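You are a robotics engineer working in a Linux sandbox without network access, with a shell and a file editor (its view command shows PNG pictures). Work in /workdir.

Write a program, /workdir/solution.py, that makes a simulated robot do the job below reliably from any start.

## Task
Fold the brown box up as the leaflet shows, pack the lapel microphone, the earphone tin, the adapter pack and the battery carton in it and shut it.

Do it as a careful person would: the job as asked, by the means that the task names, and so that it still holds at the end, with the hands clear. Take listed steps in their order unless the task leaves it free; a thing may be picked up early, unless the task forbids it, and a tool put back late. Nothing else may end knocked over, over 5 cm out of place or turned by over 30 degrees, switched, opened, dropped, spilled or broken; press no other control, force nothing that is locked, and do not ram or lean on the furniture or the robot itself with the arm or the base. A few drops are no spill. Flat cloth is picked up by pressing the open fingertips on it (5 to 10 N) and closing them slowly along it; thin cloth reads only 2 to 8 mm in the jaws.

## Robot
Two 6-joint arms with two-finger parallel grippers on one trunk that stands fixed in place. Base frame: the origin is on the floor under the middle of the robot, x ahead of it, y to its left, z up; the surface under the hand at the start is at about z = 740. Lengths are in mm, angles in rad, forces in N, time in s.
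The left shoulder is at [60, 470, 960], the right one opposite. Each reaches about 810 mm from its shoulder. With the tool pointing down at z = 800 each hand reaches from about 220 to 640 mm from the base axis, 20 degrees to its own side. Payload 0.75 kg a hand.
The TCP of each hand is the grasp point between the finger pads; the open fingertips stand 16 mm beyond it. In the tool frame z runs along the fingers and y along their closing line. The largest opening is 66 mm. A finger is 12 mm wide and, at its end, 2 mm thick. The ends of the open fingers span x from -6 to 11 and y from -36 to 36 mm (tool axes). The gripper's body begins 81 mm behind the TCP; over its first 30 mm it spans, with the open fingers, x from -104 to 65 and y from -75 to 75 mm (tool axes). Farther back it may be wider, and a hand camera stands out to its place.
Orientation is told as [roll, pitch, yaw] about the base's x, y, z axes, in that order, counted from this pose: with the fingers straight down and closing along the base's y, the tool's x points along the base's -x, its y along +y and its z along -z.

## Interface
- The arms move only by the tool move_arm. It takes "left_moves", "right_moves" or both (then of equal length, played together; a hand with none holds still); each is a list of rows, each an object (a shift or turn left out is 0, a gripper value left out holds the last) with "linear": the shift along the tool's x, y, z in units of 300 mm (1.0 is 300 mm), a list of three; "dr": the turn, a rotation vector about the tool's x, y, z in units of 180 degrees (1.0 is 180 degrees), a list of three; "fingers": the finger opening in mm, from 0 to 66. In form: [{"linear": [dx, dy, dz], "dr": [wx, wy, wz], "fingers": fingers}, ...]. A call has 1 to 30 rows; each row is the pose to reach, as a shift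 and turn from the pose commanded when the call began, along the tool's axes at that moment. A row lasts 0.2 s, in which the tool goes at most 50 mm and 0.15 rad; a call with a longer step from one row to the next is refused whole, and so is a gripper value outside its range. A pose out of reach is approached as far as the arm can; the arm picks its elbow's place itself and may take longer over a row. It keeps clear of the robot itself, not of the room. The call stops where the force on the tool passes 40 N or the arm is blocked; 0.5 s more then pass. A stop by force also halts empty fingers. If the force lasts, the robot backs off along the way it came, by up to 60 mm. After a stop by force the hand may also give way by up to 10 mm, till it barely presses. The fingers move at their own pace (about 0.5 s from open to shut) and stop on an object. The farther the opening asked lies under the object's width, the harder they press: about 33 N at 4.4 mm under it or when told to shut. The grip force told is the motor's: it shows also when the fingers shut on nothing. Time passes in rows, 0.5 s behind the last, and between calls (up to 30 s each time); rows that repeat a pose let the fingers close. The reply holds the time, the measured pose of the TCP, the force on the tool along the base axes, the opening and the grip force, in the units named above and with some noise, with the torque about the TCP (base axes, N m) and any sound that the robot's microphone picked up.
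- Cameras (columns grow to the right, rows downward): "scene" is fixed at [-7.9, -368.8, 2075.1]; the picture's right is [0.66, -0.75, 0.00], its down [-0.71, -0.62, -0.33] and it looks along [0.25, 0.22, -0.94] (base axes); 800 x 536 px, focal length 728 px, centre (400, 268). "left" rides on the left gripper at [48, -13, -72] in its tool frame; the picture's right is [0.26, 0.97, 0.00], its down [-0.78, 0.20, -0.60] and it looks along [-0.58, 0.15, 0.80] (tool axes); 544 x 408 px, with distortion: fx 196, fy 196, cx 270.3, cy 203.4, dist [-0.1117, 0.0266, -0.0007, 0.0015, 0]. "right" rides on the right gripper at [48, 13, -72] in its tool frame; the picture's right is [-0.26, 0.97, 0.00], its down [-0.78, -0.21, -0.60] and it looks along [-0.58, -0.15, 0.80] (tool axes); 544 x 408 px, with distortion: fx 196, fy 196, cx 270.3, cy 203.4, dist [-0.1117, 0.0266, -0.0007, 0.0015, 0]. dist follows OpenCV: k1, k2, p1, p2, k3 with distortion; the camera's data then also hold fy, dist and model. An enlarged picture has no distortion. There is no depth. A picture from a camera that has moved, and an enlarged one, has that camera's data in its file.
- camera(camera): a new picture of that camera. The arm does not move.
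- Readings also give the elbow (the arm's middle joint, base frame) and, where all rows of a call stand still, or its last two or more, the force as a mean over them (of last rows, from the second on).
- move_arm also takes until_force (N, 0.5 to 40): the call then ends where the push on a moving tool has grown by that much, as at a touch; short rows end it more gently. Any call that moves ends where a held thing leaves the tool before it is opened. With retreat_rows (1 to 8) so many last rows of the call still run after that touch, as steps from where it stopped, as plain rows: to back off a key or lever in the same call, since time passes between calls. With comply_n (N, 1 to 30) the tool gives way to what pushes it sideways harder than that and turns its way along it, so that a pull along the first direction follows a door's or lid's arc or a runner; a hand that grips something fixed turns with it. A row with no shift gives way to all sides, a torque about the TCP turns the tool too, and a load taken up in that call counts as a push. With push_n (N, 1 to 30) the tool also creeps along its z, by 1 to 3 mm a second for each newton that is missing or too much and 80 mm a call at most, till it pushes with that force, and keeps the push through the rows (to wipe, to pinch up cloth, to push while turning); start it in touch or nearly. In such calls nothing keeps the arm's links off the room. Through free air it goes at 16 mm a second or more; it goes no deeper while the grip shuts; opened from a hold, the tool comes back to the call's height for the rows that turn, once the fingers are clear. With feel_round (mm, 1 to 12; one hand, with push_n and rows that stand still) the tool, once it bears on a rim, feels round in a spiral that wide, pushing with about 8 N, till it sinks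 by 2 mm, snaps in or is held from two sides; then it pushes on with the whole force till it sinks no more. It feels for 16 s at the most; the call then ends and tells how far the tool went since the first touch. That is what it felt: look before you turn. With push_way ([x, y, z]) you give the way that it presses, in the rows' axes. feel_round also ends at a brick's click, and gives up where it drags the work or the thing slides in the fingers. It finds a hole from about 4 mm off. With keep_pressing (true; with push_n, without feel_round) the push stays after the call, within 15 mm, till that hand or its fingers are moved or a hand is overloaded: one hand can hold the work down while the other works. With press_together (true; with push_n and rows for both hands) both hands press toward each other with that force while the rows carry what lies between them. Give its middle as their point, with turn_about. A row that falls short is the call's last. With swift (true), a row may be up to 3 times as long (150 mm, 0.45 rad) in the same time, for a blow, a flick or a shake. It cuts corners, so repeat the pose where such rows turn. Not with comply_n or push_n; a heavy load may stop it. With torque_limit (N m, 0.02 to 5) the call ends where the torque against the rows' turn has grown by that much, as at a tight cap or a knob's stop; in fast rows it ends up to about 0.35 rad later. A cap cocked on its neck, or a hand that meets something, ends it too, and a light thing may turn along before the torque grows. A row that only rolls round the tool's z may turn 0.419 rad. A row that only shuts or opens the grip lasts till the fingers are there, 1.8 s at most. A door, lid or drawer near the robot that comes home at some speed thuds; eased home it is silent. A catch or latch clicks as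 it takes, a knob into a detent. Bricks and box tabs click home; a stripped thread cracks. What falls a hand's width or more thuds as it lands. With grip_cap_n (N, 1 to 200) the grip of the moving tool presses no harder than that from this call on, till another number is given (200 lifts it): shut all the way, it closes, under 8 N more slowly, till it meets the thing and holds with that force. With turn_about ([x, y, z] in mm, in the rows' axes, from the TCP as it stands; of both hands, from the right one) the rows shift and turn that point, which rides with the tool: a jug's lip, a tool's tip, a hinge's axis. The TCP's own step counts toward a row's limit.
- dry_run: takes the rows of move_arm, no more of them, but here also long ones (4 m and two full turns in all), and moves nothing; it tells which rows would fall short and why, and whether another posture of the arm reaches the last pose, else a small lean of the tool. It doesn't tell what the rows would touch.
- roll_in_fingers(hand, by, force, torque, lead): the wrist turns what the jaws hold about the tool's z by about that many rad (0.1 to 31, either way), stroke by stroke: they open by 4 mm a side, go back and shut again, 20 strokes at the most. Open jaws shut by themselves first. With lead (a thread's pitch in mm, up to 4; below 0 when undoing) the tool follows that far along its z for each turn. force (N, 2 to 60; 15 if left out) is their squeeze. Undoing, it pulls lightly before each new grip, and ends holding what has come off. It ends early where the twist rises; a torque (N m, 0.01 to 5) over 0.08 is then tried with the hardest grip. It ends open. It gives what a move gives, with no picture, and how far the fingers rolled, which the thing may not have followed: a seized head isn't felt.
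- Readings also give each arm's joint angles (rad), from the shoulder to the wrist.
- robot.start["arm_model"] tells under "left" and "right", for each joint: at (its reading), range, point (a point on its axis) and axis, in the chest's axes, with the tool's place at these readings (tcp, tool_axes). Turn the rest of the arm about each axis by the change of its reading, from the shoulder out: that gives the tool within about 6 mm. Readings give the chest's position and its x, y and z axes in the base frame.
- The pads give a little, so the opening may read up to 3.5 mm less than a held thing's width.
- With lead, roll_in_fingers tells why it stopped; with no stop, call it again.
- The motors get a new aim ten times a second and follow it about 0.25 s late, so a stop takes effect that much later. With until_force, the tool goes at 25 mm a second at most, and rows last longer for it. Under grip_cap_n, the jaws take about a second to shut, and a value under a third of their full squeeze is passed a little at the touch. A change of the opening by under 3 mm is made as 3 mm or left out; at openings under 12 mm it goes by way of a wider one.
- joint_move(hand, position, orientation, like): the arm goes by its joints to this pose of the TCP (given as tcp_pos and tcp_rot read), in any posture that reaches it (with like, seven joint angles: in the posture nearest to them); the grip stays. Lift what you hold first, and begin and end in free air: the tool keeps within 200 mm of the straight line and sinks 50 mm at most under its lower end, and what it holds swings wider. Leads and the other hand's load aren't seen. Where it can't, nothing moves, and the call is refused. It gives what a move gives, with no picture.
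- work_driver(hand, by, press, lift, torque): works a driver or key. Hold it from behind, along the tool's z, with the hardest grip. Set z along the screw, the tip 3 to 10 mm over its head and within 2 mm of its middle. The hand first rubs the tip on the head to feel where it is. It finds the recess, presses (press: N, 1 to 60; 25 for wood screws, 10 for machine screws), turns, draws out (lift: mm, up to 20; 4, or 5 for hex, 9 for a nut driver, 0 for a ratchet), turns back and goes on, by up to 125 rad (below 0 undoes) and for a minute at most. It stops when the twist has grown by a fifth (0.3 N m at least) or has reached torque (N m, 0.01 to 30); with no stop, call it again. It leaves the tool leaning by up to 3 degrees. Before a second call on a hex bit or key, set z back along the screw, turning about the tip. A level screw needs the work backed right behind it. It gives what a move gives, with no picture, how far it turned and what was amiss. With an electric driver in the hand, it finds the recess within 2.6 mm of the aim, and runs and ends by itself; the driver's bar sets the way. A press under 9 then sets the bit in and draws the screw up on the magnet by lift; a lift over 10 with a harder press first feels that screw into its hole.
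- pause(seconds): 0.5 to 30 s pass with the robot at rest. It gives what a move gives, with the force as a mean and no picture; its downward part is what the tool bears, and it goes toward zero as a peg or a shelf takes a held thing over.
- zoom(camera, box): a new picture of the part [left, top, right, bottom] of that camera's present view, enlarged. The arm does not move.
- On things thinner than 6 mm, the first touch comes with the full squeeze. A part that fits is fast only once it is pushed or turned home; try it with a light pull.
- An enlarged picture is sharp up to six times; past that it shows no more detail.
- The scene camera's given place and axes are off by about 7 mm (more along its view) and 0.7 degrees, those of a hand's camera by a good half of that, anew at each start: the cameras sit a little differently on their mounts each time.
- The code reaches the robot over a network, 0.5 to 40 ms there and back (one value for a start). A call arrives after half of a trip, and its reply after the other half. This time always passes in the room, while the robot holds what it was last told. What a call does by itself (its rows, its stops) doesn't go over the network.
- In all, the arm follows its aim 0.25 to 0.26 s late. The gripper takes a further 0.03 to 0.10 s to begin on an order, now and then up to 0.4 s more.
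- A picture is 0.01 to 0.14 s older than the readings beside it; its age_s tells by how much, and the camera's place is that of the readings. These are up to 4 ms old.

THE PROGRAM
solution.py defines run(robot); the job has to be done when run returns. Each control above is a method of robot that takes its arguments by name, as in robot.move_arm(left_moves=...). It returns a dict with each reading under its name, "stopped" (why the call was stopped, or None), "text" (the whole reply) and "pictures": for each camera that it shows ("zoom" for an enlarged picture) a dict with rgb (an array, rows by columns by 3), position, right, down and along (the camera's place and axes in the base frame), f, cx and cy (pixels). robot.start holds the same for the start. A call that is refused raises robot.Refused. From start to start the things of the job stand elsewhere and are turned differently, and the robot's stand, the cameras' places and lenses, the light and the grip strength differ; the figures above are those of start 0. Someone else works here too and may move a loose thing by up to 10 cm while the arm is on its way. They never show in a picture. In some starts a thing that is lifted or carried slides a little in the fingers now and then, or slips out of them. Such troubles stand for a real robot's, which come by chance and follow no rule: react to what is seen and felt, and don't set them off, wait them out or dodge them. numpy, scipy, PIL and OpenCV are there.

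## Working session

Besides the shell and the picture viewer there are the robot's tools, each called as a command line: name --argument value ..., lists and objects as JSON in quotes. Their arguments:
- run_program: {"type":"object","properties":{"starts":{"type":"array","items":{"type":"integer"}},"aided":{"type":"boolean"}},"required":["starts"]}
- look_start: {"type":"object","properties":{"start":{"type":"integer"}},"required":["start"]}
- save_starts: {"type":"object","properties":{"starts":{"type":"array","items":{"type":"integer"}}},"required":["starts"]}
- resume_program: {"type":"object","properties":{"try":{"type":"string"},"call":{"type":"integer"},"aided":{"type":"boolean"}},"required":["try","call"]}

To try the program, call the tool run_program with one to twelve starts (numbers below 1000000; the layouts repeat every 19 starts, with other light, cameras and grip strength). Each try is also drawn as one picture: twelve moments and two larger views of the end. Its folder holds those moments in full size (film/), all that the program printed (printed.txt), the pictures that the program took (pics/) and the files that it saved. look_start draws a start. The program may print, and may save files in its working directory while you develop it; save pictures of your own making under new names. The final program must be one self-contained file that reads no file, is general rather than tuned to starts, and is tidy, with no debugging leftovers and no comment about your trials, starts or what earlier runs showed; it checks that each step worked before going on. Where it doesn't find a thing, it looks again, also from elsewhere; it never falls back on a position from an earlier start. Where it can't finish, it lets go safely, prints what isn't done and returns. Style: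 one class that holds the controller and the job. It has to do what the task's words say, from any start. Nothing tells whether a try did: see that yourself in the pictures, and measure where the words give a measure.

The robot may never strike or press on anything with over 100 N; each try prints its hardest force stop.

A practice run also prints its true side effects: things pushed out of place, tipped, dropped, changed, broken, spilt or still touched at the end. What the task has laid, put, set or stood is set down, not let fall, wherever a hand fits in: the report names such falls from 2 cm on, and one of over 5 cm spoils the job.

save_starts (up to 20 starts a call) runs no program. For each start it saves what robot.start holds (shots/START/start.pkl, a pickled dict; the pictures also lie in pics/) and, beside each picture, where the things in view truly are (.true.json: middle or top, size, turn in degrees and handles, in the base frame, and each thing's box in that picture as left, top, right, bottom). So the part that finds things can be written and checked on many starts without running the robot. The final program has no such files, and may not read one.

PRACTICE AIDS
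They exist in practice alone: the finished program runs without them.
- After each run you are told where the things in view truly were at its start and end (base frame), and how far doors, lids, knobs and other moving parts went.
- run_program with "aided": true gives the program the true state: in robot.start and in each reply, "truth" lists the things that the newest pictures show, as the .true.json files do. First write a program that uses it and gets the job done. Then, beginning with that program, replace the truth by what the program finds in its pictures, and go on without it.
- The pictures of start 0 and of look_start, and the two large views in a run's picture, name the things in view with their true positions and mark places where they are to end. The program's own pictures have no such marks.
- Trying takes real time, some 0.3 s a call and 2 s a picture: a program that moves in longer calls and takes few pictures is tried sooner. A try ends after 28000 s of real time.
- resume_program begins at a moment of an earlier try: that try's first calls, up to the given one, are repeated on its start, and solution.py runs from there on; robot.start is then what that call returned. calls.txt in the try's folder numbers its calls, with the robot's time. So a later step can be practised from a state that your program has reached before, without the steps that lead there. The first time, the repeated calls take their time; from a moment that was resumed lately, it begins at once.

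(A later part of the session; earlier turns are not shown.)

```bash
cd /workdir && ls && wc -l src/* && cat src/0_head.txt && cat src/f_job.py
```

```text
__pycache__
an1.py
an10.py
an11.py
an12.py
an13.py
an14.py
an15.py
an16.py
an17.py
an18.py
an2.py
an3.py
an4.py
an5.py
an6.py
an7.py
an8.py
an9.py
e1.py
e10.py
e11.py
e12.py
e13.py
e14.py
e15.py
e16.py
e17.py
e18.py
e19.py
e2.py
e20.py
e21.py
e22.py
e23.py
e3.py
e4.py
e5.py
e6.py
e7.py
e8.py
e9.py
ed.py
final.py
last.sh
lib.py
lib0.py
mk.sh
mock.py
mock2.py
mockall.py
nb.sh
notes.sh
outs.sh
pics
rect.py
rs.sh
runs
rv.py
sheet.py
shots
solution.py
src
srch.py
start0
t1.py
tmp
vis0.py
vt0.py
vt1.py
vt2.py
vt3.py
vt4.py
vt5.py
vt6.py
vt7.py
vt8.py
    10 src/0_head.txt
   175 src/a_geom.py
   217 src/b_blank.py
   162 src/b_fit.py
    90 src/b_goods.py
   344 src/c_core.py
   373 src/d_fold.py
    95 src/dev.py
   142 src/e_goods.py
   175 src/e_lid.py
   225 src/f_job.py
  2008 total
"""Folds a flat mailer blank into a box, packs four things in it and shuts it.

All three cameras first look at the flat blank, which gives its place, the cameras' true places and
the errors of the joints' readings. One hand then holds the card down while the other prises each
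panel off the table and bends it so far that it springs back to where it belongs. The lid's wings
and flap are creased while the table still backs the lid. After each step a model of the box is
fitted to the scene camera's picture, and the step is repeated unless it has worked.

Lengths are in mm and forces in N; fold angles and hand styles are in degrees, other angles in rad.
"""

    # -------- the steps

    def prise_front(self, squeeze):
        self.hold("left", -10, 48, 35, -82)
        held = self.prise("right", self.crease("wall top"), 52.8, squeeze + 2, upto=32, back=7, inward=0, clinch=24)
        self.angle["inner wall"] = 14.0 * held
        self.let_go("left")
        return held

    def prise_side(self, end, squeeze):
        panel = end + " side"
        self.hold("right", 0, -115, 35, 82)
        held = self.prise("left", self.crease(panel, 66 * ENDS[end]), width_of(panel), squeeze)
        self.angle[panel] = 15.0 * held
        self.let_go("right")
        return held

    def fold_side(self, end):
        s = ENDS[end]
        self.hold("right", 0, -48, 35, 82, force=16)
        self.fold_over(end + " side", 66 * s, 157 + s, [(s, tilt, -s * skew) for tilt in (-24, -18, -12, -6, 0) for skew in (10, 20, 30, 40)])
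        self.angle.update({f"{end} front ear": -38.0, f"{end} back ear": -38.0})
        self.let_go("right")

    def turn_ear_in(self, end, which):
        holder, s = ("left", 1) if which == "front" else ("right", -1)
        self.hold(holder, 0, 48 * s, 35, -82 * s)
        self.fold_ear(end, which)
        self.let_go(holder)

    def fold_front(self, move):
        self.hold("left", -10, 48, 35, -82, force=16)
        move()
        self.let_go("left")

    def raise_lid(self):
        self.hold("left", 40, 118, 40, -82)
        self.tip_tray()
        self.angle["back wall"] = 16.0
        self.park()

    def hold_tray(self):
        self.hold("right", -20, -10, 32, 85, 180, force=14)

    def raise_back_wall(self):
        self.hold_tray()
        poses = self.push_lid(12)
        self.note("left", "up")
        self.wait(6)
        self.note("left", "held")
        self.glide(left=poses[:1:-1] + [shift([0, 60, 30]) @ poses[2]])
        self.angle["back wall"] = 39.0
        self.let_go("right")

    def fold_wing(self, end):
        panel, s = end + " wing", ENDS[end]
        self.hold_tray()
        if self.angle[panel] < 58:
            self.twist(panel, 30, 54 * s, 120, (75 * s, 80 * s, 70 * s))
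        else:
            self.squeeze_wing(end)
        self.let_go("right")

    def fold_flap(self):
        self.hold_tray()
        self.twist("flap", 20, 0, 100, (35, 45, 25))
        self.let_go("right")

    # -------- doing a step till it has worked

    def guarded(self, step):
        """Gives what a step gives or, if something upsets it, backs off and gives None."""
        try:
            return step()
        except Upset as why:
            print(f"Backing off: {why}")
            self.back_off()
            return None

    def attempt(self, step, *outcomes):
        """One go at a step, with the box at its place, and a look at what came of it. Gives what the step gives."""
        if self.place is not None and self.astray(22, 6):
            self.bring_to(self.place)
        self.step_note(step)
        result = self.guarded(step)
        self.see(*outcomes)
        return result

    def until(self, done, step, what, *outcomes, tries=4):
        for _ in range(tries):
            if done():
                return
            self.attempt(step, *outcomes)
        if not done():
            raise GiveUp(f"{what} didn't work")

    def astray(self, mm, degrees):
        return np.greater(apart(self.box, self.place), (mm, np.radians(degrees))).any()

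    def bring_to(self, place):
        """Slides the box to a place, aiming the turn beyond it by what the fingertips may slip."""
        self.place = place
        for weight, beyond in ((9, 0.25), (11, 0.4), (13, 0.6), (14, 0.8), (14, 1), (14, 1)):
            if self.astray(12, 3.5):
                self.step_note(self.slide)
                self.guarded(partial(self.slide, place @ pose(rz(-beyond * yaw_of(self.box)), 0), weight))
                self.see()
        if self.astray(35, 10):
            raise GiveUp("the box won't slide to where both hands reach it")

    def prise_up(self, panel, prise):
        """Raises a flat panel a little, squeezing harder whenever its edge has slipped out of the jaws."""
        for squeeze in (14, 16, 18):
            if self.angle[panel] > 20 or self.attempt(partial(prise, squeeze)):
                return

    def fold_up(self, panel, least, fold, prise):
        """Folds a panel till it rests at an angle, prising it anew where the finger didn't get under it."""
        for _ in range(4):
            self.attempt(fold)
            if self.angle[panel] > least:
                return
            if self.angle[panel] < 25:
                prise()
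        if self.angle[panel] < least - 6:
            raise GiveUp(f"the {panel} won't stay folded")

    def back_off(self):
        """Lets go of whatever the jaws have, lifts the hands, the holding one last, and parks them.
        A finger that is caught is drawn back along itself."""
        caught = []
        for hand in sorted(HANDS, key=lambda h: h == self.holder):
            if hand == self.holder:
                self.holder = None
            opening = self.reply[hand + "_gripper_width"]
            for opening, back in ((min(opening + 12, 66) * (opening > 1), 0), (opening, 50), (66, 50), (0, 50)):
                try:
                    self.send({hand: [self.wanted[hand]] * 3}, {hand: opening}, {hand: [0, 0, 0]})
                    out = self.target(hand) @ shift([0, 0, -back])
                    self.glide(speed=60, **{hand: [out, self.within_reach(hand, shift([0, 0, max(TABLE + 130 - out[2, 3], 0)]) @ out)]})
                    self.park(hand)
                    self.grip(hand, 66)
                    break
                except Upset:
                    continue
            else:
                caught.append(hand)
        if caught:
            raise GiveUp(f"the {caught[0]} hand is caught")

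    # -------- the job

    def middle_of_strip(self):
        """The x at which the hands have room for the box between the table's edge and the leaflet."""
        foot, slope = self.leaflet
        return max(min(430, foot + 160 * slope - 185), self.table_edge[0] + 80)

    def fold_tray(self):
        self.bring_to(shift([self.middle_of_strip(), 90, TABLE]))
        angle = self.angle
        prises = {end: partial(self.prise_up, end + " side", partial(self.prise_side, end)) for end in ENDS}
        for prise in prises.values():
            prise()
        for end, prise in prises.items():
            self.fold_up(end + " side", 87, partial(self.fold_side, end), prise)
        for which in ("front", "back"):
            for end in ENDS:
                ear = f"{end} {which} ear"
                self.until(lambda: angle[ear] > 75, partial(self.turn_ear_in, end, which), "folding the " + ear)
        prise = partial(self.prise_up, "inner wall", self.prise_front)
        prise()
        self.fold_up("front wall", 40, partial(self.fold_front, self.raise_front_wall), prise)
        self.until(lambda: angle["front wall"] > 82 and "click" in self.sounds, partial(self.fold_front, self.roll_front_wall),
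                   "locking the front wall", dict(zip(FRONT, (56, 55, 25))))
        angle.update(LOCKED)
        self.seen, self.locked = dict(angle), tuple(LOCKED)

    def fold_back_wall(self):
        x = self.middle_of_strip()
        self.bring_to(shift([max(x, self.table_edge[0] + 105), -55, TABLE]))
        self.until(lambda: self.angle["back wall"] > 12, self.raise_lid, "lifting the lid")
        self.place = None
        self.until(lambda: self.angle["back wall"] > 30, self.raise_back_wall, "raising the back wall")

    def fold_rims(self):
        for end in ("far", "near"):
            self.until(lambda: self.angle[end + " wing"] > 87, partial(self.fold_wing, end), f"folding the {end} wing", tries=6)
        self.until(lambda: self.angle["flap"] > 48, self.fold_flap, "folding the flap")

    def pack(self):
        def packed(name):
            self.find(name)
            return name in self.set_down and self.inside(name)

        for _ in range(2):
            for name in GOODS:
                self.until(partial(packed, name), partial(self.fetch, name), "packing the " + name, tries=5)

    def shut_lid(self):
        self.until(lambda: self.angle["lid"] > 85 and self.angle["back wall"] > 82, self.shut, "shutting the lid",
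                   {"back wall": 50.0, "lid": 44.0, "flap": 68.0})

    def survey(self):
        if not any(self.guarded(lambda: self.find_blank() and self.calibrate()) for _ in range(3)):
            raise GiveUp("the flat blank can't be made out")
        self.see()

    def job(self):
        """Does the stages in turn. If one can't be done, lets go and says what is left."""
        stages = [(self.survey, "finding the blank"), (self.fold_tray, "folding the sides, the ears and the front wall"),
                  (self.fold_back_wall, "raising the back wall"), (self.fold_rims, "folding the lid's wings and flap"),
                  (self.pack, "packing the goods"), (self.shut_lid, "shutting the lid")]
        try:
            while stages:
                stages[0][0]()
                stages.pop(0)
            print("The box is folded, packed and shut.")
        except Exception as why:
            self.fail_note()
            print(f"Stopped: {why}. Not done: {'; '.join(what for _, what in stages)}.")
            try:
                self.back_off()
            except (GiveUp, self.robot.Refused) as trouble:
                print(f"Couldn't get clear: {trouble}.")
```

```bash
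cd /workdir && cat src/e_lid.py
```

```text
    # -------- the lid

    def tip_tray(self, upto=52):
        """Takes the near side by its faces and tips the tray while the left hand holds the back wall
        down. Set down again, the tray lifts the back wall and the lid off the table."""
        hand, crease = "right", self.crease("back wall")

        def pinching(angle, style):
            tipped = crease @ pose(ry(np.radians(angle)), 0) @ inv(crease) @ self.box
            return pose(self.box[:3, :3] @ aim(*style), carry(tipped, [-96.5, 5, 27]))

        angles = np.linspace(0, upto, 8)
        styles = [(lean, 90, roll) for lean in (6, 12) for roll in (90, -90)]
        style = self.easiest(hand, lambda k: [pinching(a, k) for a in angles], styles)
        poses = [pinching(a, style) for a in angles]
        self.swing(fingers={hand: 36}, **{hand: shift([0, 0, 80]) @ poses[0]})
        self.glide(**{hand: poses[0]})
        self.settle(hand)
        self.grip(hand, 0, 16)
        self.note(hand, "pinched")
        for T in poses[1:]:
            self.glide(speed=40, **{hand: T})
            self.note(hand, "up")
        self.wait(6)
        self.note(hand, "held")
        self.glide(speed=60, **{hand: poses[:1:-1]})
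        self.note(hand, "back")
        self.lift_off("left")
        self.glide(speed=40, **{hand: poses[1::-1]})
        self.grip(hand, 30, 16)
        self.note(hand, "open")
        self.glide(**{hand: shift([0, 0, 90]) @ poses[0]})
        self.grip(hand, 66)

    def reach_in(self, start, opening):
        """Brings the left hand to a pose at the raised lid, coming along its fingers."""
        before = start @ shift([0, 0, -80])
        self.swing(fingers={"left": opening}, left=shift([0, 30, 50]) @ before)
        self.glide(left=[before, start])
        self.settle("left", tries=2)

    def draw_out(self):
        out = self.target("left") @ shift([0, 0, -80])
        self.glide(left=[out, shift([0, 30, 50]) @ out])

    def twist(self, panel, out, along, upto, skews):
        """Takes a panel of the raised lid by its faces, `out` and `along` from its crease, and turns it
        about that. The fingers point at the crease, but for a skew toward one of its ends."""
        def pinching(angle, style):
            side, skew = style
            R = rz(np.radians(skew)) @ np.column_stack([[0, -side, 0], [0, 0, side], [-1, 0, 0]])
            return self.standing(panel, {panel: angle}) @ pose(R, [out, along, 0])

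        angles, rest = np.linspace(self.angle[panel], upto, 10), 0.63 * (upto - 9)
        styles = [(side, skew) for skew in skews for side in (1, -1)]
        style = self.easiest("left", lambda k: [pinching(a, k) @ shift([0, 0, z]) for a in angles for z in (0, -40)], styles)
        self.reach_in(pinching(angles[0], style), 40)
        self.note("left", "round", self.crease(panel))
        self.grip("left", 0)
        self.note("left", "pinched", self.crease(panel))
        for a in angles[1:]:
            self.glide(speed=40, left=pinching(a, style))
            self.note("left", f"at {a:.0f}", self.crease(panel))
        self.wait(8)
        self.note("left", "held", self.crease(panel))
        self.glide(speed=60, left=[pinching(a, style) for a in np.linspace(upto, rest, 4)[1:]])
        self.grip("left", 24)
        self.note("left", "open", self.crease(panel))
        self.draw_out()
        self.angle[panel] = rest

    def squeeze_wing(self, end, upto=160):
        """One fingertip backs the lid, lifting it a little, while the other presses the edge of a half-folded wing toward it."""
        panel, s = end + " wing", ENDS[end]
        crease = self.standing(panel, {"back wall": self.angle["back wall"] + 2, panel: 0})

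        def squeezing(angle, style):
            """The hand's pose and opening."""
            side, skew = style
            slant = np.interp(angle, [70, 160], [48, 75])
            R = self.jaws(np.eye(4), side, 180 + slant, -s * skew)
            on_edge = ry(-np.radians(angle)) @ [width_of(panel), 50 * s, -CARD / 2] + ry(-np.radians(slant)) @ [0, 0, 5]
            opening = min((on_edge[2] + CARD / 2 + HALF_TIP * abs(R[2, 0])) / abs(R[2, 1]), 66)
            return crease @ pose(R, on_edge) @ shift([0, side * opening / 2, 0]), opening

        angles = np.linspace(self.angle[panel], upto, 10)
        styles = [(side, skew) for skew in (62, 68, 74) for side in (1, -1)]
        style = self.easiest("left", lambda k: [squeezing(a, k)[0] @ shift([0, 0, z]) for a in angles[::3] for z in (0, -40)], styles)
        poses, openings = zip(*[squeezing(a, style) for a in angles])
        wide = poses[0] @ shift([0, -style[0] * (66 - openings[0]) / 2, 0])
        self.reach_in(wide, 66)
        self.note("left", "beside", crease)
        for a, T, w in zip(angles, poses, openings):
            self.glide(speed=30, fingers={"left": [w]}, left=T)
            self.note("left", f"at {a:.0f}", crease)
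        self.wait(8)
        self.note("left", "held", crease)
        self.glide(speed=60, fingers={"left": [*openings[-2:0:-1], 66]}, left=[*poses[-2:0:-1], wide])
        self.note("left", "back", crease)
        self.draw_out()
        self.angle[panel] = 0.63 * (upto - 9)

    def pushing(self, panel, angles, lean, out):
        """Pose with both open fingertips on a panel's outside. A lean above 0 is the left hand's, from behind the box."""
        R = self.box[:3, :3] @ aim(lean, -90, -90 * np.sign(lean))
        return pose(R, self.behind(panel, angles, R, 1, out, 0))

    def push_lid(self, upto):
        """The left hand takes the back wall up and the lid over to an angle. Gives the poses it went through."""
        def pushing(back, lid):
            by_flap = self.angle["flap"] < 20 and back < 50
            panel, out = ("flap", 10) if by_flap else ("lid", np.interp(lid, [20, 64], [150, 95]))
            return self.pushing(panel, {"back wall": back, "lid": lid}, np.interp(back + lid, [70, 154], [62, 54]), out)

        poses = [pushing(back, self.angle["lid"]) for back in np.linspace(self.angle["back wall"], 90, 6)]
        poses += [pushing(90, lid) for lid in np.arange(upto, self.angle["lid"], -10)[::-1]]
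        behind = shift(-70 * poses[0][:3, 2]) @ poses[0]
        self.swing(fingers={"left": 66}, left=shift([0, 0, 70]) @ behind)
        self.glide(left=[shift([0, 0, -6]) @ T for T in (behind, poses[0])])
        self.glide(speed=80, left=poses)
        return poses

    def back_up(self, hand, wall):
        """Sets both open fingertips against a wall's outside, so that the box can't slide that way."""
        stop = self.pushing(wall, {wall: 90}, -42 * MIRROR[hand], 34)
        away = self.crease(wall)[:3, 0]
        self.glide(fingers={hand: 66}, **{hand: [shift(35 * away + [0, 0, 60]) @ stop, shift(12 * away) @ stop]})
        self.settle(hand)
        self.glide(speed=20, **{hand: stop})
        self.note(hand, "stop")

    def shut(self):
        crease = self.crease("front wall")

        def outside(panel, angles, out):
            return carry(inv(crease) @ self.standing(panel, angles), [out, 0, -CARD / 2])[::2]

        def tucking(lid, flap, side):
            """The right hand's pose and opening with one fingertip on the lid and one on the flap."""
            angles = {"back wall": 89, "lid": lid, "flap": flap}
            return self.astride(crease, side, 0, outside("lid", angles, 144), outside("flap", angles, np.interp(lid, [70, 80], [27, 20])))

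        rest = self.angle["flap"]
        stages = [(62, rest - 12), (62, rest), (62, 75), (62, 90), (62, 102), (63, 112), (67, 112), (71, 111), (75, 108), (79, 103)]
        side = self.easiest("right", lambda k: [tucking(*stage, k)[0] for stage in stages], [k for k, _ in self.either_way("right", crease, [0])])
        poses, openings = zip(*[tucking(*stage, side) for stage in stages])
        self.swing(right=shift([0, -40, 90]) @ self.pushing("front wall", {}, -42, 34))
        self.check_box()
        self.back_up("right", "front wall")
        self.push_lid(62)
        self.note("left", "over")
        self.angle.update({"back wall": 90.0, "lid": 62.0})
        before = shift(45 * crease[:3, 0] + [0, 0, 30]) @ poses[0]
        self.glide(right=shift(50 * crease[:3, 0] + [0, 0, 50]) @ self.target("right"))
        self.swing(right=before)
        self.glide(fingers={"right": openings[0]}, right=shift([0, 0, 18]) @ poses[0])
        self.settle("right")
        self.glide(speed=30, right=poses[0])
        self.note("right", "on lid")
        self.glide(left=shift(-60 * crease[:3, 0] + [0, 0, 25]) @ self.target("left"))
        self.back_up("left", "back wall")
        self.frame = None
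        self.follow("right", poses[1:6], openings[1:6], limit=8)
        self.insist("right", 8, 1.5)
        self.follow("right", poses[6:], openings[6:], limit=8)
        pressing = [(80, -28, 38), (80.5, -22, 45), (81, -10, 52), (82, 2, 56), (84, 12, 58), (88, 12, 58), (91.5, 12, 58)]
        poses = [self.finger_at(crease, side, tilt, 0, *outside("lid", {"back wall": 89, "lid": lid}, 144), -opening / 2) for lid, tilt, opening in pressing]
        self.follow("right", poses, [opening for *_, opening in pressing], limit=8)
        self.insist("right", 12, 1.5)
        self.note("right", "pressed")
        self.wait(5)
        self.glide(left=shift(-20 * crease[:3, 0]) @ self.target("left"))
        self.angle.update({"back wall": 88.0, "lid": 92.0, "flap": 87.0})
        self.let_go(*HANDS)
```

```bash
cd /workdir && cat src/a_geom.py src/c_core.py
```

```text
import re
from collections import namedtuple
from functools import cache, partial

import cv2
import numpy as np
from scipy.interpolate import interp1d
from scipy.ndimage import gaussian_filter, map_coordinates
from scipy.optimize import least_squares
from scipy.spatial.transform import Rotation

# ---------------------------------------------------------------- rigid motions

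DOWN = np.diag([-1.0, 1.0, -1.0])


def rx(a):
    c, s = np.cos(a), np.sin(a)
    return np.array([[1, 0, 0], [0, c, -s], [0, s, c]])


def ry(a):
    c, s = np.cos(a), np.sin(a)
    return np.array([[c, 0, s], [0, 1, 0], [-s, 0, c]])


def rz(a):
    c, s = np.cos(a), np.sin(a)
    return np.array([[c, -s, 0], [s, c, 0], [0, 0, 1]])


def rotvec(R):
    return Rotation.from_matrix(R).as_rotvec()


def rotmat(w):
    return cv2.Rodrigues(np.asarray(w, float))[0]


def pose(R, p):
    T = np.eye(4)
    T[:3, :3] = R
    T[:3, 3] = p
    return T


def shift(p):
    return pose(np.eye(3), p)


def inv(T):
    return pose(T[:3, :3].T, -T[:3, :3].T @ T[:3, 3])


def carry(T, points):
    return np.asarray(points, float) @ T[:3, :3].T + T[:3, 3]


def unit(v):
    v = np.asarray(v, float)
    return v / np.linalg.norm(v)


def blend(A, B, f):
    turn = rotvec(A[:3, :3].T @ B[:3, :3])
    return pose(A[:3, :3] @ rotmat(f * turn), A[:3, 3] + f * (B[:3, 3] - A[:3, 3]))


def apart(A, B):
    """Distance in mm and angle in rad between two poses."""
    return np.linalg.norm(A[:3, 3] - B[:3, 3]), np.linalg.norm(rotvec(A[:3, :3].T @ B[:3, :3]))


def nudged(T, x):
    """T shifted by x[:3] and turned by x[3:], a turn counting as mm at a lever of 200 mm."""
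    return pose(rotmat(x[3:6] / 200) @ T[:3, :3], T[:3, 3] + x[:3])


def spread(values, along):
    """Values in between those of a list, at fractional indices."""
    return interp1d(np.arange(len(values)), np.asarray(values, float), axis=0)(along)


def yaw_of(T):
    return np.arctan2(T[1, 0], T[0, 0])


# ---------------------------------------------------------------- the arms

HANDS = ("left", "right")
MIRROR = {"left": -1.0, "right": 1.0}
SHOULDER = {"left": np.array([60.0, 470.0, 960.0]), "right": np.array([60.0, -470.0, 960.0])}
UPPER_ARM, FOREARM, WRIST_TO_TCP = np.array([60.0, 0.0, 300.0]), 300.0, 199.7
JOINT_LOW = np.array([-3.05, -1.81, 0.04, -3.05, -1.83, -3.05])
JOINT_HIGH = np.array([3.05, 1.22, 3.10, 3.05, 2.19, 3.05])
TIP = shift([2.5, 0.0, 16.0])          # the middle between the fingertips, from the TCP
HALF_TIP = 5.7                         # half a fingertip's width
FINGER = np.array([[x * (HALF_TIP + 0.3 * s), y, -s] for s in np.arange(0, 60, 0.5)      # its edges, from its tip
                   for x in (-1, 1) for y in (0.105 * s, 2 + 0.443 * s)])
HAND = np.array([[x, s * y, z] for s in (-1, 1) for x, y, z in      # corners of the rail and the cameras, from the fingertips
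                 [(-25, 76, -90), (20, 76, -90), (-25, 76, -115), (20, 76, -115), (-107, 25, -119), (-107, 25, -144),
                  (-65, 25, -162), (63, 25, -84), (63, 25, -109)]])
STAND = (180.0, 835.0)                 # x and z of the front top edge of the robot's own stand


def links(hand, q):
    """Pose of the TCP, and a point on each joint's axis with that axis."""
    s, shoulder = MIRROR[hand], SHOULDER[hand]
    R1 = rz(s * q[0])
    elbow = shoulder + R1 @ ry(q[1]) @ UPPER_ARM
    R3 = R1 @ ry(q[1] + q[2])
    wrist = elbow + FOREARM * R3[:, 2]
    R4 = R3 @ rz(s * q[3])
    R6 = R4 @ ry(q[4]) @ rz(s * q[5])
    points = np.array([shoulder, shoulder, elbow, wrist, wrist, wrist])
    axes = np.array([[0, 0, s], R1[:, 1], R1[:, 1], s * R3[:, 2], R4[:, 1], s * R6[:, 2]])
    return pose(R6, wrist + WRIST_TO_TCP * R6[:, 2]), points, axes


def forward(hand, q):
    return links(hand, q)[0]


def inverse(hand, T):
    """Joint angles for a pose of the TCP (elbow up, wrist unflipped), or None out of reach."""
    s = MIRROR[hand]
    w = T[:3, 3] - WRIST_TO_TCP * T[:3, 2] - SHOULDER[hand]
    upper, crook = np.linalg.norm(UPPER_ARM), np.arctan2(UPPER_ARM[0], UPPER_ARM[2])
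    c = (w @ w - upper ** 2 - FOREARM ** 2) / (2 * upper * FOREARM)
    if abs(c) > 1:
        return None
    bend, q1 = np.arccos(c), np.arctan2(w[1], w[0])
    lean = np.arctan2(np.hypot(w[0], w[1]), w[2]) - np.arctan2(FOREARM * np.sin(bend), upper + FOREARM * c)
    M = (rz(q1) @ ry(lean + bend)).T @ T[:3, :3]
    return np.array([s * q1, lean - crook, bend + crook, s * np.arctan2(M[1, 2], M[0, 2]),
                     np.arccos(np.clip(M[2, 2], -1, 1)), s * np.arctan2(M[2, 1], -M[2, 0])])


def jacobian(hand, q):
    """How the fingertips' middle shifts (mm) with each joint (rad)."""
    T, points, axes = links(hand, q)
    return np.cross(axes, (T @ TIP)[:3, 3] - points).T


def lag(hand, q, way):
    """By how much the joints stay behind their aim, from friction (`way` says where each last
    turned, from -1 to 1) and from the arm's weight."""
    reach = np.linalg.norm((links(hand, q)[1][3] - SHOULDER[hand])[:2]) / 500
    friction = np.array([0.12, 0.2 + 0.66 * reach, 0.4, 0.15, 0.18, 0.17])
    return np.radians(way * friction - [0, 1.05 * reach - 0.55, 0, -0.35 * MIRROR[hand], 0.2, 0])


def ease(hand, tip):
    """How far a pose of the fingertips lies inside the arm's comfortable range; below 0 outside."""
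    q = inverse(hand, tip @ inv(TIP))
    if q is None:
        return -30.0 - np.linalg.norm(carry(tip, [0, 0, -WRIST_TO_TCP - TIP[2, 3]]) - SHOULDER[hand]) / 100
    return np.degrees(min((q - JOINT_LOW).min() - 0.12, (JOINT_HIGH - q).min() - 0.12, q[2] - 0.75, q[4] - 0.26))


def arm_shapes(hand, q):
    """Convex shapes, as lists of points, that hold the upper arm, the forearm and the hand."""
    T, (shoulder, _, elbow, wrist, *_), _ = links(hand, q)
    cube = 45 * (np.indices((2, 2, 2)).reshape(3, -1).T * 2 - 1)
    gripper = carry(T @ TIP, np.r_[1.1 * HAND, cube / [3, 1, 9]])
    return [np.r_[shoulder + 1.5 * cube, elbow + cube], np.r_[elbow + cube, wrist + cube], np.r_[wrist + cube, gripper]]


def aim(lean, heading, roll):
    """Tool axes: the fingers point `lean` degrees off straight down, toward `heading` (degrees
    from +x); with roll 0 they close along y and with roll 90 along x, before the lean."""
    h = np.radians(heading)
    return rotmat(np.radians(lean) * np.array([np.sin(h), -np.cos(h), 0])) @ rz(np.radians(roll)) @ DOWN


# ---------------------------------------------------------------- the controller and the job

JOINT_STIFFNESS = np.array([90.0, 250.0, 230.0, 45.0, 140.0, 15.0]) * 1000      # N mm a rad
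JOINT_ERROR = np.radians([1.2, 0.4, 0.5, 2.0, 1.5, 1.2])
MOUNT_ERROR = np.array([3.0, 3.0, 6.0, 2.5, 2.5, 2.5])
FRONT = ("front wall", "wall top", "inner wall")
LOCKED = {"front wall": 89.5, "wall top": 80.0, "inner wall": 99.0, "near side": 90.0, "far side": 90.0,
          "near front ear": 89.5, "far front ear": 89.5}
ROLL = [(62, 55, 16), (72, 66, 18), (78, 78, 20), (82, 90, 30), (84, 90, 45), (86, 90, 60), (88, 90, 75)]
PARKED = {hand: pose(aim(0, 0, 0), [300, -520 * MIRROR[hand], 1000]) for hand in HANDS}


class GiveUp(Exception):
    """A step that can't be done."""


class Upset(Exception):
    """Something is not as the step under way took it to be."""


class BoxPacker:
    def __init__(self, robot):
        self.robot = robot
        self.reply = robot.start
        self.scene = robot.start["pictures"]["scene"]
        self.scene_camera = camera_pose(self.scene)
        self.command = {h: self.read_pose(h) for h in HANDS}
        self.wanted = {h: self.read_joints(h) for h in HANDS}
        self.trim = {h: np.zeros(3) for h in HANDS}
        self.way = {h: np.zeros(6) for h in HANDS}
        self.push = {h: np.zeros(3) for h in HANDS}
        self.zero = {h: np.zeros(6) for h in HANDS}
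        self.mount = {h: inv(self.read_pose(h)) @ camera_pose(robot.start["pictures"][h]) for h in HANDS}
        self.told_mount = dict(self.mount)
        self.holder = None
        self.carrying = False
        self.sounds = ""
        self.box = None
        self.table_edge = self.leaflet = None
        self.goods = {}
        self.first_seen = {}
        self.set_down = set()
        self.angle = dict.fromkeys(FOLDS, 0.0)
        self.seen = dict(self.angle)
        self.locked = ()
        self.place = None

    # -------- readings

    def take(self, reply):
        self.reply = reply
        self.sounds += str(reply.get("heard", ""))

    def read_pose(self, hand):
        roll, pitch, yaw = self.reply[hand + "_tcp_rot"]
        return pose(rz(yaw) @ ry(pitch) @ rx(roll) @ DOWN, self.reply[hand + "_tcp_pos"])

    def read_joints(self, hand):
        told = np.delete(self.reply[hand + "_joint angles"], 2)
        finer = inverse(hand, self.read_pose(hand))
        return finer if finer is not None and abs(finer - told).max() < 0.01 else told

    def tip(self, hand):
        """Where the fingertips truly are."""
        return forward(hand, self.read_joints(hand) + self.zero[hand]) @ TIP

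    def target(self, hand):
        """Where the fingertips were last sent."""
        return forward(hand, self.wanted[hand] + self.zero[hand]) @ TIP

    def joints_for(self, hand, tip):
        q = inverse(hand, tip @ inv(TIP))
        if q is None or (q - self.zero[hand] < JOINT_LOW).any() or (q - self.zero[hand] > JOINT_HIGH).any():
            raise Upset(f"the {hand} hand can't reach {tip[:3, 3].round()}")
        return q - self.zero[hand]

    # -------- moving

    def send(self, joints, fingers=None, push=None, **options):
        """Plays lists of joint angles. Each joint is led by its lag and by what it
        takes for the fingertips to push with the force given. Openings and forces are given for
        each row or once for all; a force given once is taken up evenly."""
        count = max(len(qs) for qs in joints.values())
        forces = {}
        for hand in joints:
            force = np.asarray((push or {}).get(hand, self.push[hand]), float)
            forces[hand] = force if force.ndim == 2 else np.linspace(self.push[hand], force, count + 1)[1:]
        if self.holder and self.holder not in joints:
            forces[self.holder] = [0, 0, self.push[self.holder][2]] - sum(forces.values()) * [1, 1, 0]
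            joints = {**joints, self.holder: [self.wanted[self.holder]]}
        rows = [{} for _ in range(count)]
        for hand, qs in joints.items():
            openings = np.broadcast_to((fingers or {}).get(hand), count)
            for row, q, force, opening in zip(rows, list(qs) + [qs[-1]] * count, forces[hand], openings):
                self.way[hand] = np.clip(self.way[hand] + (q - self.wanted[hand]) / np.radians(0.1), -1, 1)
                self.wanted[hand], self.push[hand] = q, force
                lead = lag(hand, q, self.way[hand]) + force @ jacobian(hand, q) / JOINT_STIFFNESS
                row[hand] = (shift(self.trim[hand]) @ forward(hand, q + lead), opening)
        self.play(rows, options)

    def play(self, rows, options):
        """Plays rows that give a pose and an opening for each moving hand. Card that slides out of
        the jaws stops a call as a lost load does; the rows then go on."""
        while rows:
            steps, last = [], self.command
            for i, row in enumerate(rows):
                parts = int(max(max(np.divide(apart(last[h], T), (49, 0.145))) for h, (T, _) in row.items())) + 1
                steps += [(i + (k + 1) // parts, {h: (blend(last[h], T, (k + 1) / parts), opening) for h, (T, opening) in row.items()})
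                          for k in range(parts)]
                last = {h: T for h, (T, _) in row.items()}
            steps, call = steps[:20], {h + "_moves": [] for h in rows[0]}
            for _, row in steps:
                for hand, (T, opening) in row.items():
                    step = inv(self.command[hand]) @ T
                    call[hand + "_moves"].append({"linear": (step[:3, 3] / 300).tolist(), "dr": (rotvec(step[:3, :3]) / np.pi).tolist(),
                                                  **({} if opening is None else {"fingers": float(opening)})})
            self.take(self.robot.move_arm(**call, **options))
            stop = self.reply["stopped"] or ("out of reach" if "out of reach" in self.reply["text"] else "")
            if not stop:
                self.command = {**self.command, **{h: T for h, (T, _) in steps[-1][1].items()}}
                rows = rows[steps[-1][0]:]
                continue
            self.stop_note()
            self.command = {h: self.read_pose(h) for h in HANDS}
            if "left the tool" in stop and not self.carrying:
                rows = rows[steps[int(re.search(r"row (\d+)", stop).group(1)) - 1][0]:] or rows[-1:]
                continue
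            for hand in set(HANDS) - {self.holder}:
                self.wanted[hand] = self.read_joints(hand)
                self.push[hand], self.trim[hand], self.way[hand] = np.zeros(3), np.zeros(3), np.zeros(6)
            raise Upset(stop)

    def swing(self, fingers=None, **tips):
        """Takes hands to poses by the shortest turn of their joints."""
        ends = {h: self.joints_for(h, T) for h, T in tips.items()}
        self.trim.update({h: np.zeros(3) for h in tips})
        count = max(int(max(abs(q - self.wanted[h]) / [0.07, 0.07, 0.09, 0.13, 0.13, 0.14])) + 1 for h, q in ends.items())
        self.send({h: np.linspace(self.wanted[h], q, count + 1)[1:] for h, q in ends.items()}, fingers)

    def glide(self, speed=100.0, fingers=None, push=None, **paths):
        """Takes hands through poses along straight lines, at `speed` mm a second. Openings and
        forces may be given for each pose."""
        paths = {h: [self.target(h)] + (p if isinstance(p, list) else [p]) for h, p in paths.items()}
        joints, along = {h: [] for h in paths}, []
        for i in range(len(next(iter(paths.values()))) - 1):
            gaps = [apart(p[i], p[i + 1]) for p in paths.values()]
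            count = int(max(max(mm, 120 * rad) for mm, rad in gaps) / (0.2 * speed)) + 1
            along += [i + (k + 1) / count for k in range(count)]
            for h, p in paths.items():
                joints[h] += [self.joints_for(h, blend(p[i], p[i + 1], (k + 1) / count)) for k in range(count)]
        fingers = {h: spread([w[0], *w], along) if np.ndim(w) else w for h, w in (fingers or {}).items()}
        push = {h: spread([self.push[h], *f], along) if np.ndim(f) == 2 else f for h, f in (push or {}).items()}
        self.send(joints, fingers, push)

    def lean_on(self, **forces):
        """Changes the force (N, base axes) with which hands push where they are."""
        self.send({h: [self.wanted[h]] * 3 for h in forces}, push=forces)

    def settle(self, *hands, within=0.8, tries=4):
        """Corrects the command of hands in free air till they are where they were sent."""
        for _ in range(tries):
            off = [h for h in hands if apart(self.tip(h), self.target(h))[0] > within]
            if not off:
                return
            for h in off:
                miss = (self.target(h) - self.tip(h))[:3, 3]
                turn = self.joints_for(h, shift(miss) @ self.target(h)) - self.wanted[h]
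                self.way[h] = np.clip(self.way[h] + turn / np.radians(0.1), -1, 1)
                self.trim[h] = self.trim[h] + miss
            self.send({h: [self.wanted[h]] for h in off})

    def firmer(self, hand, limit, axes=1):
        """The push, up to `limit` N, that would take a hand under a load to where it was sent."""
        J, miss = jacobian(hand, self.wanted[hand]), (self.target(hand) - self.tip(hand))[:3, 3] * axes
        force = self.push[hand] + 0.9 * np.linalg.solve(J / JOINT_STIFFNESS @ J.T + 0.15 * np.eye(3), miss)
        return force * limit / max(np.linalg.norm(force), limit)

    def follow(self, hand, poses, openings=None, limit=11.0):
        """Takes a hand through poses against a load, pushing harder where it falls behind."""
        for i, T in enumerate(poses):
            self.glide(40, openings and {hand: [openings[i]]}, {hand: self.firmer(hand, limit)}, **{hand: T})
            self.note(hand, f"f{i} {self.push[hand].round()}", self.frame)

    def insist(self, hand, limit=11.0, within=2.5, tries=3):
        """Pushes on till a hand under a load is where it was sent."""
        for _ in range(tries):
            if apart(self.tip(hand), self.target(hand))[0] > within:
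                self.lean_on(**{hand: self.firmer(hand, limit)})
                self.note(hand, f"insist {self.push[hand].round()}", self.frame)

    def grip(self, hand, opening, force=200):
        """Opens or shuts the jaws; they press with `force` N at the most till the next grip."""
        self.send({hand: [self.wanted[hand]] * 3}, {hand: opening}, grip_cap_n=force)
        return self.reply[hand + "_gripper_width"]

    # -------- looking

    def look(self, hand):
        """A hand camera's picture, and the joint angles it was taken at."""
        picture = self.robot.camera(camera=hand)["pictures"][hand]
        return picture, inverse(hand, camera_pose(picture) @ inv(self.told_mount[hand]))

    def look_down(self, points, margin):
        """The scene camera's enlarged view of some points and of `margin` mm round them."""
        px = project(self.scene, self.scene_camera, points)
        size = np.array(self.scene["rgb"].shape[1::-1])
        half = np.ptp(px, axis=0) / 2 + margin * self.scene["f"] / np.linalg.norm(points[0] - self.scene_camera[:3, 3])
        half = size * min((half / size).max(), 0.5)
        middle = np.clip((px.min(0) + px.max(0)) / 2, half, size - half)
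        return self.robot.zoom(camera="scene", box=np.r_[middle - half, middle + half].tolist())["pictures"]["zoom"]

    def box_corners(self, angles=None):
        return on_slabs(slab_motions(self.box, angles or self.angle), slab_points()[0])

    def evidence(self, picture, camera):
        """What in a picture speaks for card. The table's edge and the leaflet's drawings are brown as well."""
        x, y = at_height(camera, rays_of(picture, camera, np.indices(picture["rgb"].shape[1::-1]).T + 0.5), TABLE).transpose(2, 0, 1)
        inward = x - self.table_edge[0] - self.table_edge[1] * y
        plain = (abs(inward) > 12) & (x < self.leaflet[0] + self.leaflet[1] * y)
        arms = [shape for h in HANDS for shape in arm_shapes(h, self.read_joints(h) + self.zero[h])]
        return card_evidence(picture["rgb"], plain, inward < -12, covered(picture, camera, arms if camera is self.scene_camera else []))

    def check_box(self):
        """Makes sure that the box is still where it was last seen."""
        picture = self.look_down(self.box_corners(), 40)
        box, _ = fit_box(picture, self.scene_camera, self.evidence(picture, self.scene_camera), self.box, [self.angle], [])
        self.check_note(picture, box)
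        if np.greater(apart(box, self.box), (8, 0.07)).any():
            raise Upset("the box has moved")

    def see(self, *outcomes):
        """Finds the box's pose and fold angles anew. They may be as last seen, as the step since
        then meant them to be, or as in another of its possible outcomes."""
        guesses = [dict(self.angle), self.seen] + [{**self.angle, **outcome} for outcome in outcomes]
        loose = [fold for fold in FOLDS if fold not in self.locked and any(abs(guess[fold]) > 1.5 for guess in guesses)]
        results = []
        for margin, folds in ((50, loose), (50, loose), (200, loose), (50, FOLDS), (None, FOLDS)):
            if margin:
                picture, camera = self.look_down(np.concatenate([self.box_corners(guess) for guess in guesses]), margin), self.scene_camera
            else:
                picture, camera = self.look_from("right", carry(self.box, [0, 30, 0]), 300)
                self.park()
            evidence = self.evidence(picture, camera)
            box, angle = fit_box(picture, camera, evidence, self.box, guesses, folds)
            moved = apart(box, self.box)[0]
            results.append((misfit(picture, camera, evidence, box, angle) + (moved > 200), box, angle))
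            self.see_note(picture, camera, guesses, *results[-1])
            self.box = box if moved <= 200 else self.box
            if moved < 40 and results[-1][0] < 0.04:
                break
        wrong, self.box, self.seen = min(results[::-1], key=lambda result: round(result[0] / 0.04 - 0.5))
        self.angle.update(self.seen)
        if wrong > 0.25:
            raise GiveUp("making out the box")

    def look_from(self, hand, place, distance, style=(15, 0, 0)):
        """A hand camera's picture of a place that the fingers point at, and the camera's pose."""
        self.swing(fingers={hand: 66}, **{hand: self.within_reach(hand, pose(aim(*style), place) @ shift([0, 0, -distance]))})
        return self.look_now(hand)

    def look_now(self, hand):
        picture, q = self.look(hand)
        return picture, forward(hand, q + self.zero[hand]) @ self.mount[hand]

    def find_blank(self):
        """Looks for the flat blank with the scene camera and, unless that shows it clearly, with the hands'."""
        self.swing(fingers={h: 66 for h in HANDS}, **PARKED)
        found = [search_blank(self.robot.camera(camera="scene")["pictures"]["scene"], self.scene_camera)]
        for hand in HANDS if found[0][1] < 0.6 else ():
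            found.append(search_blank(*self.look_from(hand, [430, -100 * MIRROR[hand], TABLE], 260)))
            self.park()
        self.box, match = max(found, key=lambda f: f[1])
        print("blank", self.box[:3, 3], np.degrees(yaw_of(self.box)), match)
        return match > 0.3

    def calibrate(self):
        """Looks at the flat blank with all cameras and works out where it lies, where the cameras
        truly sit and by how much each joint's reading is off. Tells whether the views agree."""
        def from_the_scene():
            coarse = inv(self.box) @ self.scene_camera
            fit = fit_rim(self.look_down(self.box_corners(), 50), coarse, 0.3)
            print("scene fit", bool(fit))
            return inv(fit[0] if fit else coarse)

        before, views, bounds = from_the_scene(), [], {}
        spots = {"left": [(-90, 60, 110, 20, -40, -40), (-60, 170, 80, 5, -40, 35), (-40, 60, 120, 20, -80, -120),
                          (-80, 0, 70, 30, -30, -80), (-70, 230, 130, 15, -100, -60), (-110, 110, 130, 25, 0, 10)],
                 "right": [(-90, -70, 110, 20, 40, 40), (-70, -110, 80, 10, 40, -30), (-30, -90, 120, 20, 80, 120),
                           (-80, 0, 70, 35, 30, 80), (-60, -170, 130, 15, 90, 60), (-120, -60, 130, 25, 10, -10)]}
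        for hand in HANDS:
            pictures = []
            for x, y, z, lean, heading, roll in spots[hand]:
                self.swing(**{hand: self.within_reach(hand, pose(aim(lean, heading, roll), carry(self.box, [x, y, z])))})
                picture, q = self.look(hand)
                pictures.append(picture)
                fit = fit_rim(picture, inv(self.box) @ forward(hand, q) @ self.told_mount[hand])
                print(hand, None if fit is None else np.sqrt(fit[1].diagonal()).max().round(1), end="; ")
                if fit is not None:
                    views.append((hand, q, fit[0], np.linalg.cholesky(np.linalg.inv(fit[1] + 0.3 * np.eye(6))).T))
            bounds[hand] = (pictures[0], fingertip_bounds(pictures, self.told_mount[hand]))
            self.park(hand)
        after = from_the_scene()
        print("scene", np.round(apart(before, after), 3))
        if np.greater(apart(before, after), (4, 0.02)).any():
            return False

        def unpack(x):
            box = pose(rz(x[2] / 200) @ self.box[:3, :3], self.box[:3, 3] + [x[0], x[1], 0])
            zero = {h: x[3 + 12 * i:9 + 12 * i] * JOINT_ERROR for i, h in enumerate(HANDS)}
            mount = {h: self.told_mount[h] @ nudged(np.eye(4), x[9 + 12 * i:15 + 12 * i] * MOUNT_ERROR)
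                     for i, h in enumerate(HANDS)}
            return box, zero, mount

        def misses(x):
            box, zero, mount = unpack(x)
            out = [x[:3] / 20, x[3:]]
            for hand, q, seen, weight in views:
                T = inv(box) @ forward(hand, q + zero[hand]) @ mount[hand]
                out.append(weight @ np.r_[T[:3, 3] - seen[:3, 3], 200 * rotvec(T[:3, :3] @ seen[:3, :3].T)])
            for hand, (picture, found) in bounds.items():
                for end, (ways, reach) in zip(FINGER_ENDS, found):
                    out.append((project(picture, mount[hand], end) @ ways.T).max(0) - reach)
            return np.concatenate(out)

        fit = least_squares(misses, np.zeros(27), loss="soft_l1", f_scale=2.0)
        print("\ncal rms", fit.fun[27:-20].std().round(2), "fingers", fit.fun[-20:].round(1), "box", unpack(fit.x)[0][:3, 3], np.degrees(yaw_of(unpack(fit.x)[0])).round(2))
        if min(sum(view[0] == hand for view in views) for hand in HANDS) < 3 or np.median(abs(fit.fun)) > 2:
            return False
        self.box, self.zero, self.mount = unpack(fit.x)
        print({h: np.degrees(z).round(1) for h, z in self.zero.items()}, (fit.x[9:15] * MOUNT_ERROR).round(1), (fit.x[21:27] * MOUNT_ERROR).round(1), np.median(abs(fit.fun)).round(2))
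        self.scene_camera = self.box @ inv(after)
        self.table_edge, self.leaflet = free_strip(self.robot.camera(camera="scene")["pictures"]["scene"], self.scene_camera, self.box)
        return True

    def within_reach(self, hand, tip):
        """The pose, leant away from the shoulder if it would else need a nearly straight arm."""
        out = tip[:3, 3] - SHOULDER[hand]
        more = rotmat(np.radians(1) * unit([out[1], -out[0], 0]))
        for _ in range(45):
            if np.linalg.norm(carry(tip, [0, 0, -WRIST_TO_TCP - TIP[2, 3]]) - SHOULDER[hand]) < 580:
                break
            tip = pose(more @ tip[:3, :3], tip[:3, 3])
        return tip
```

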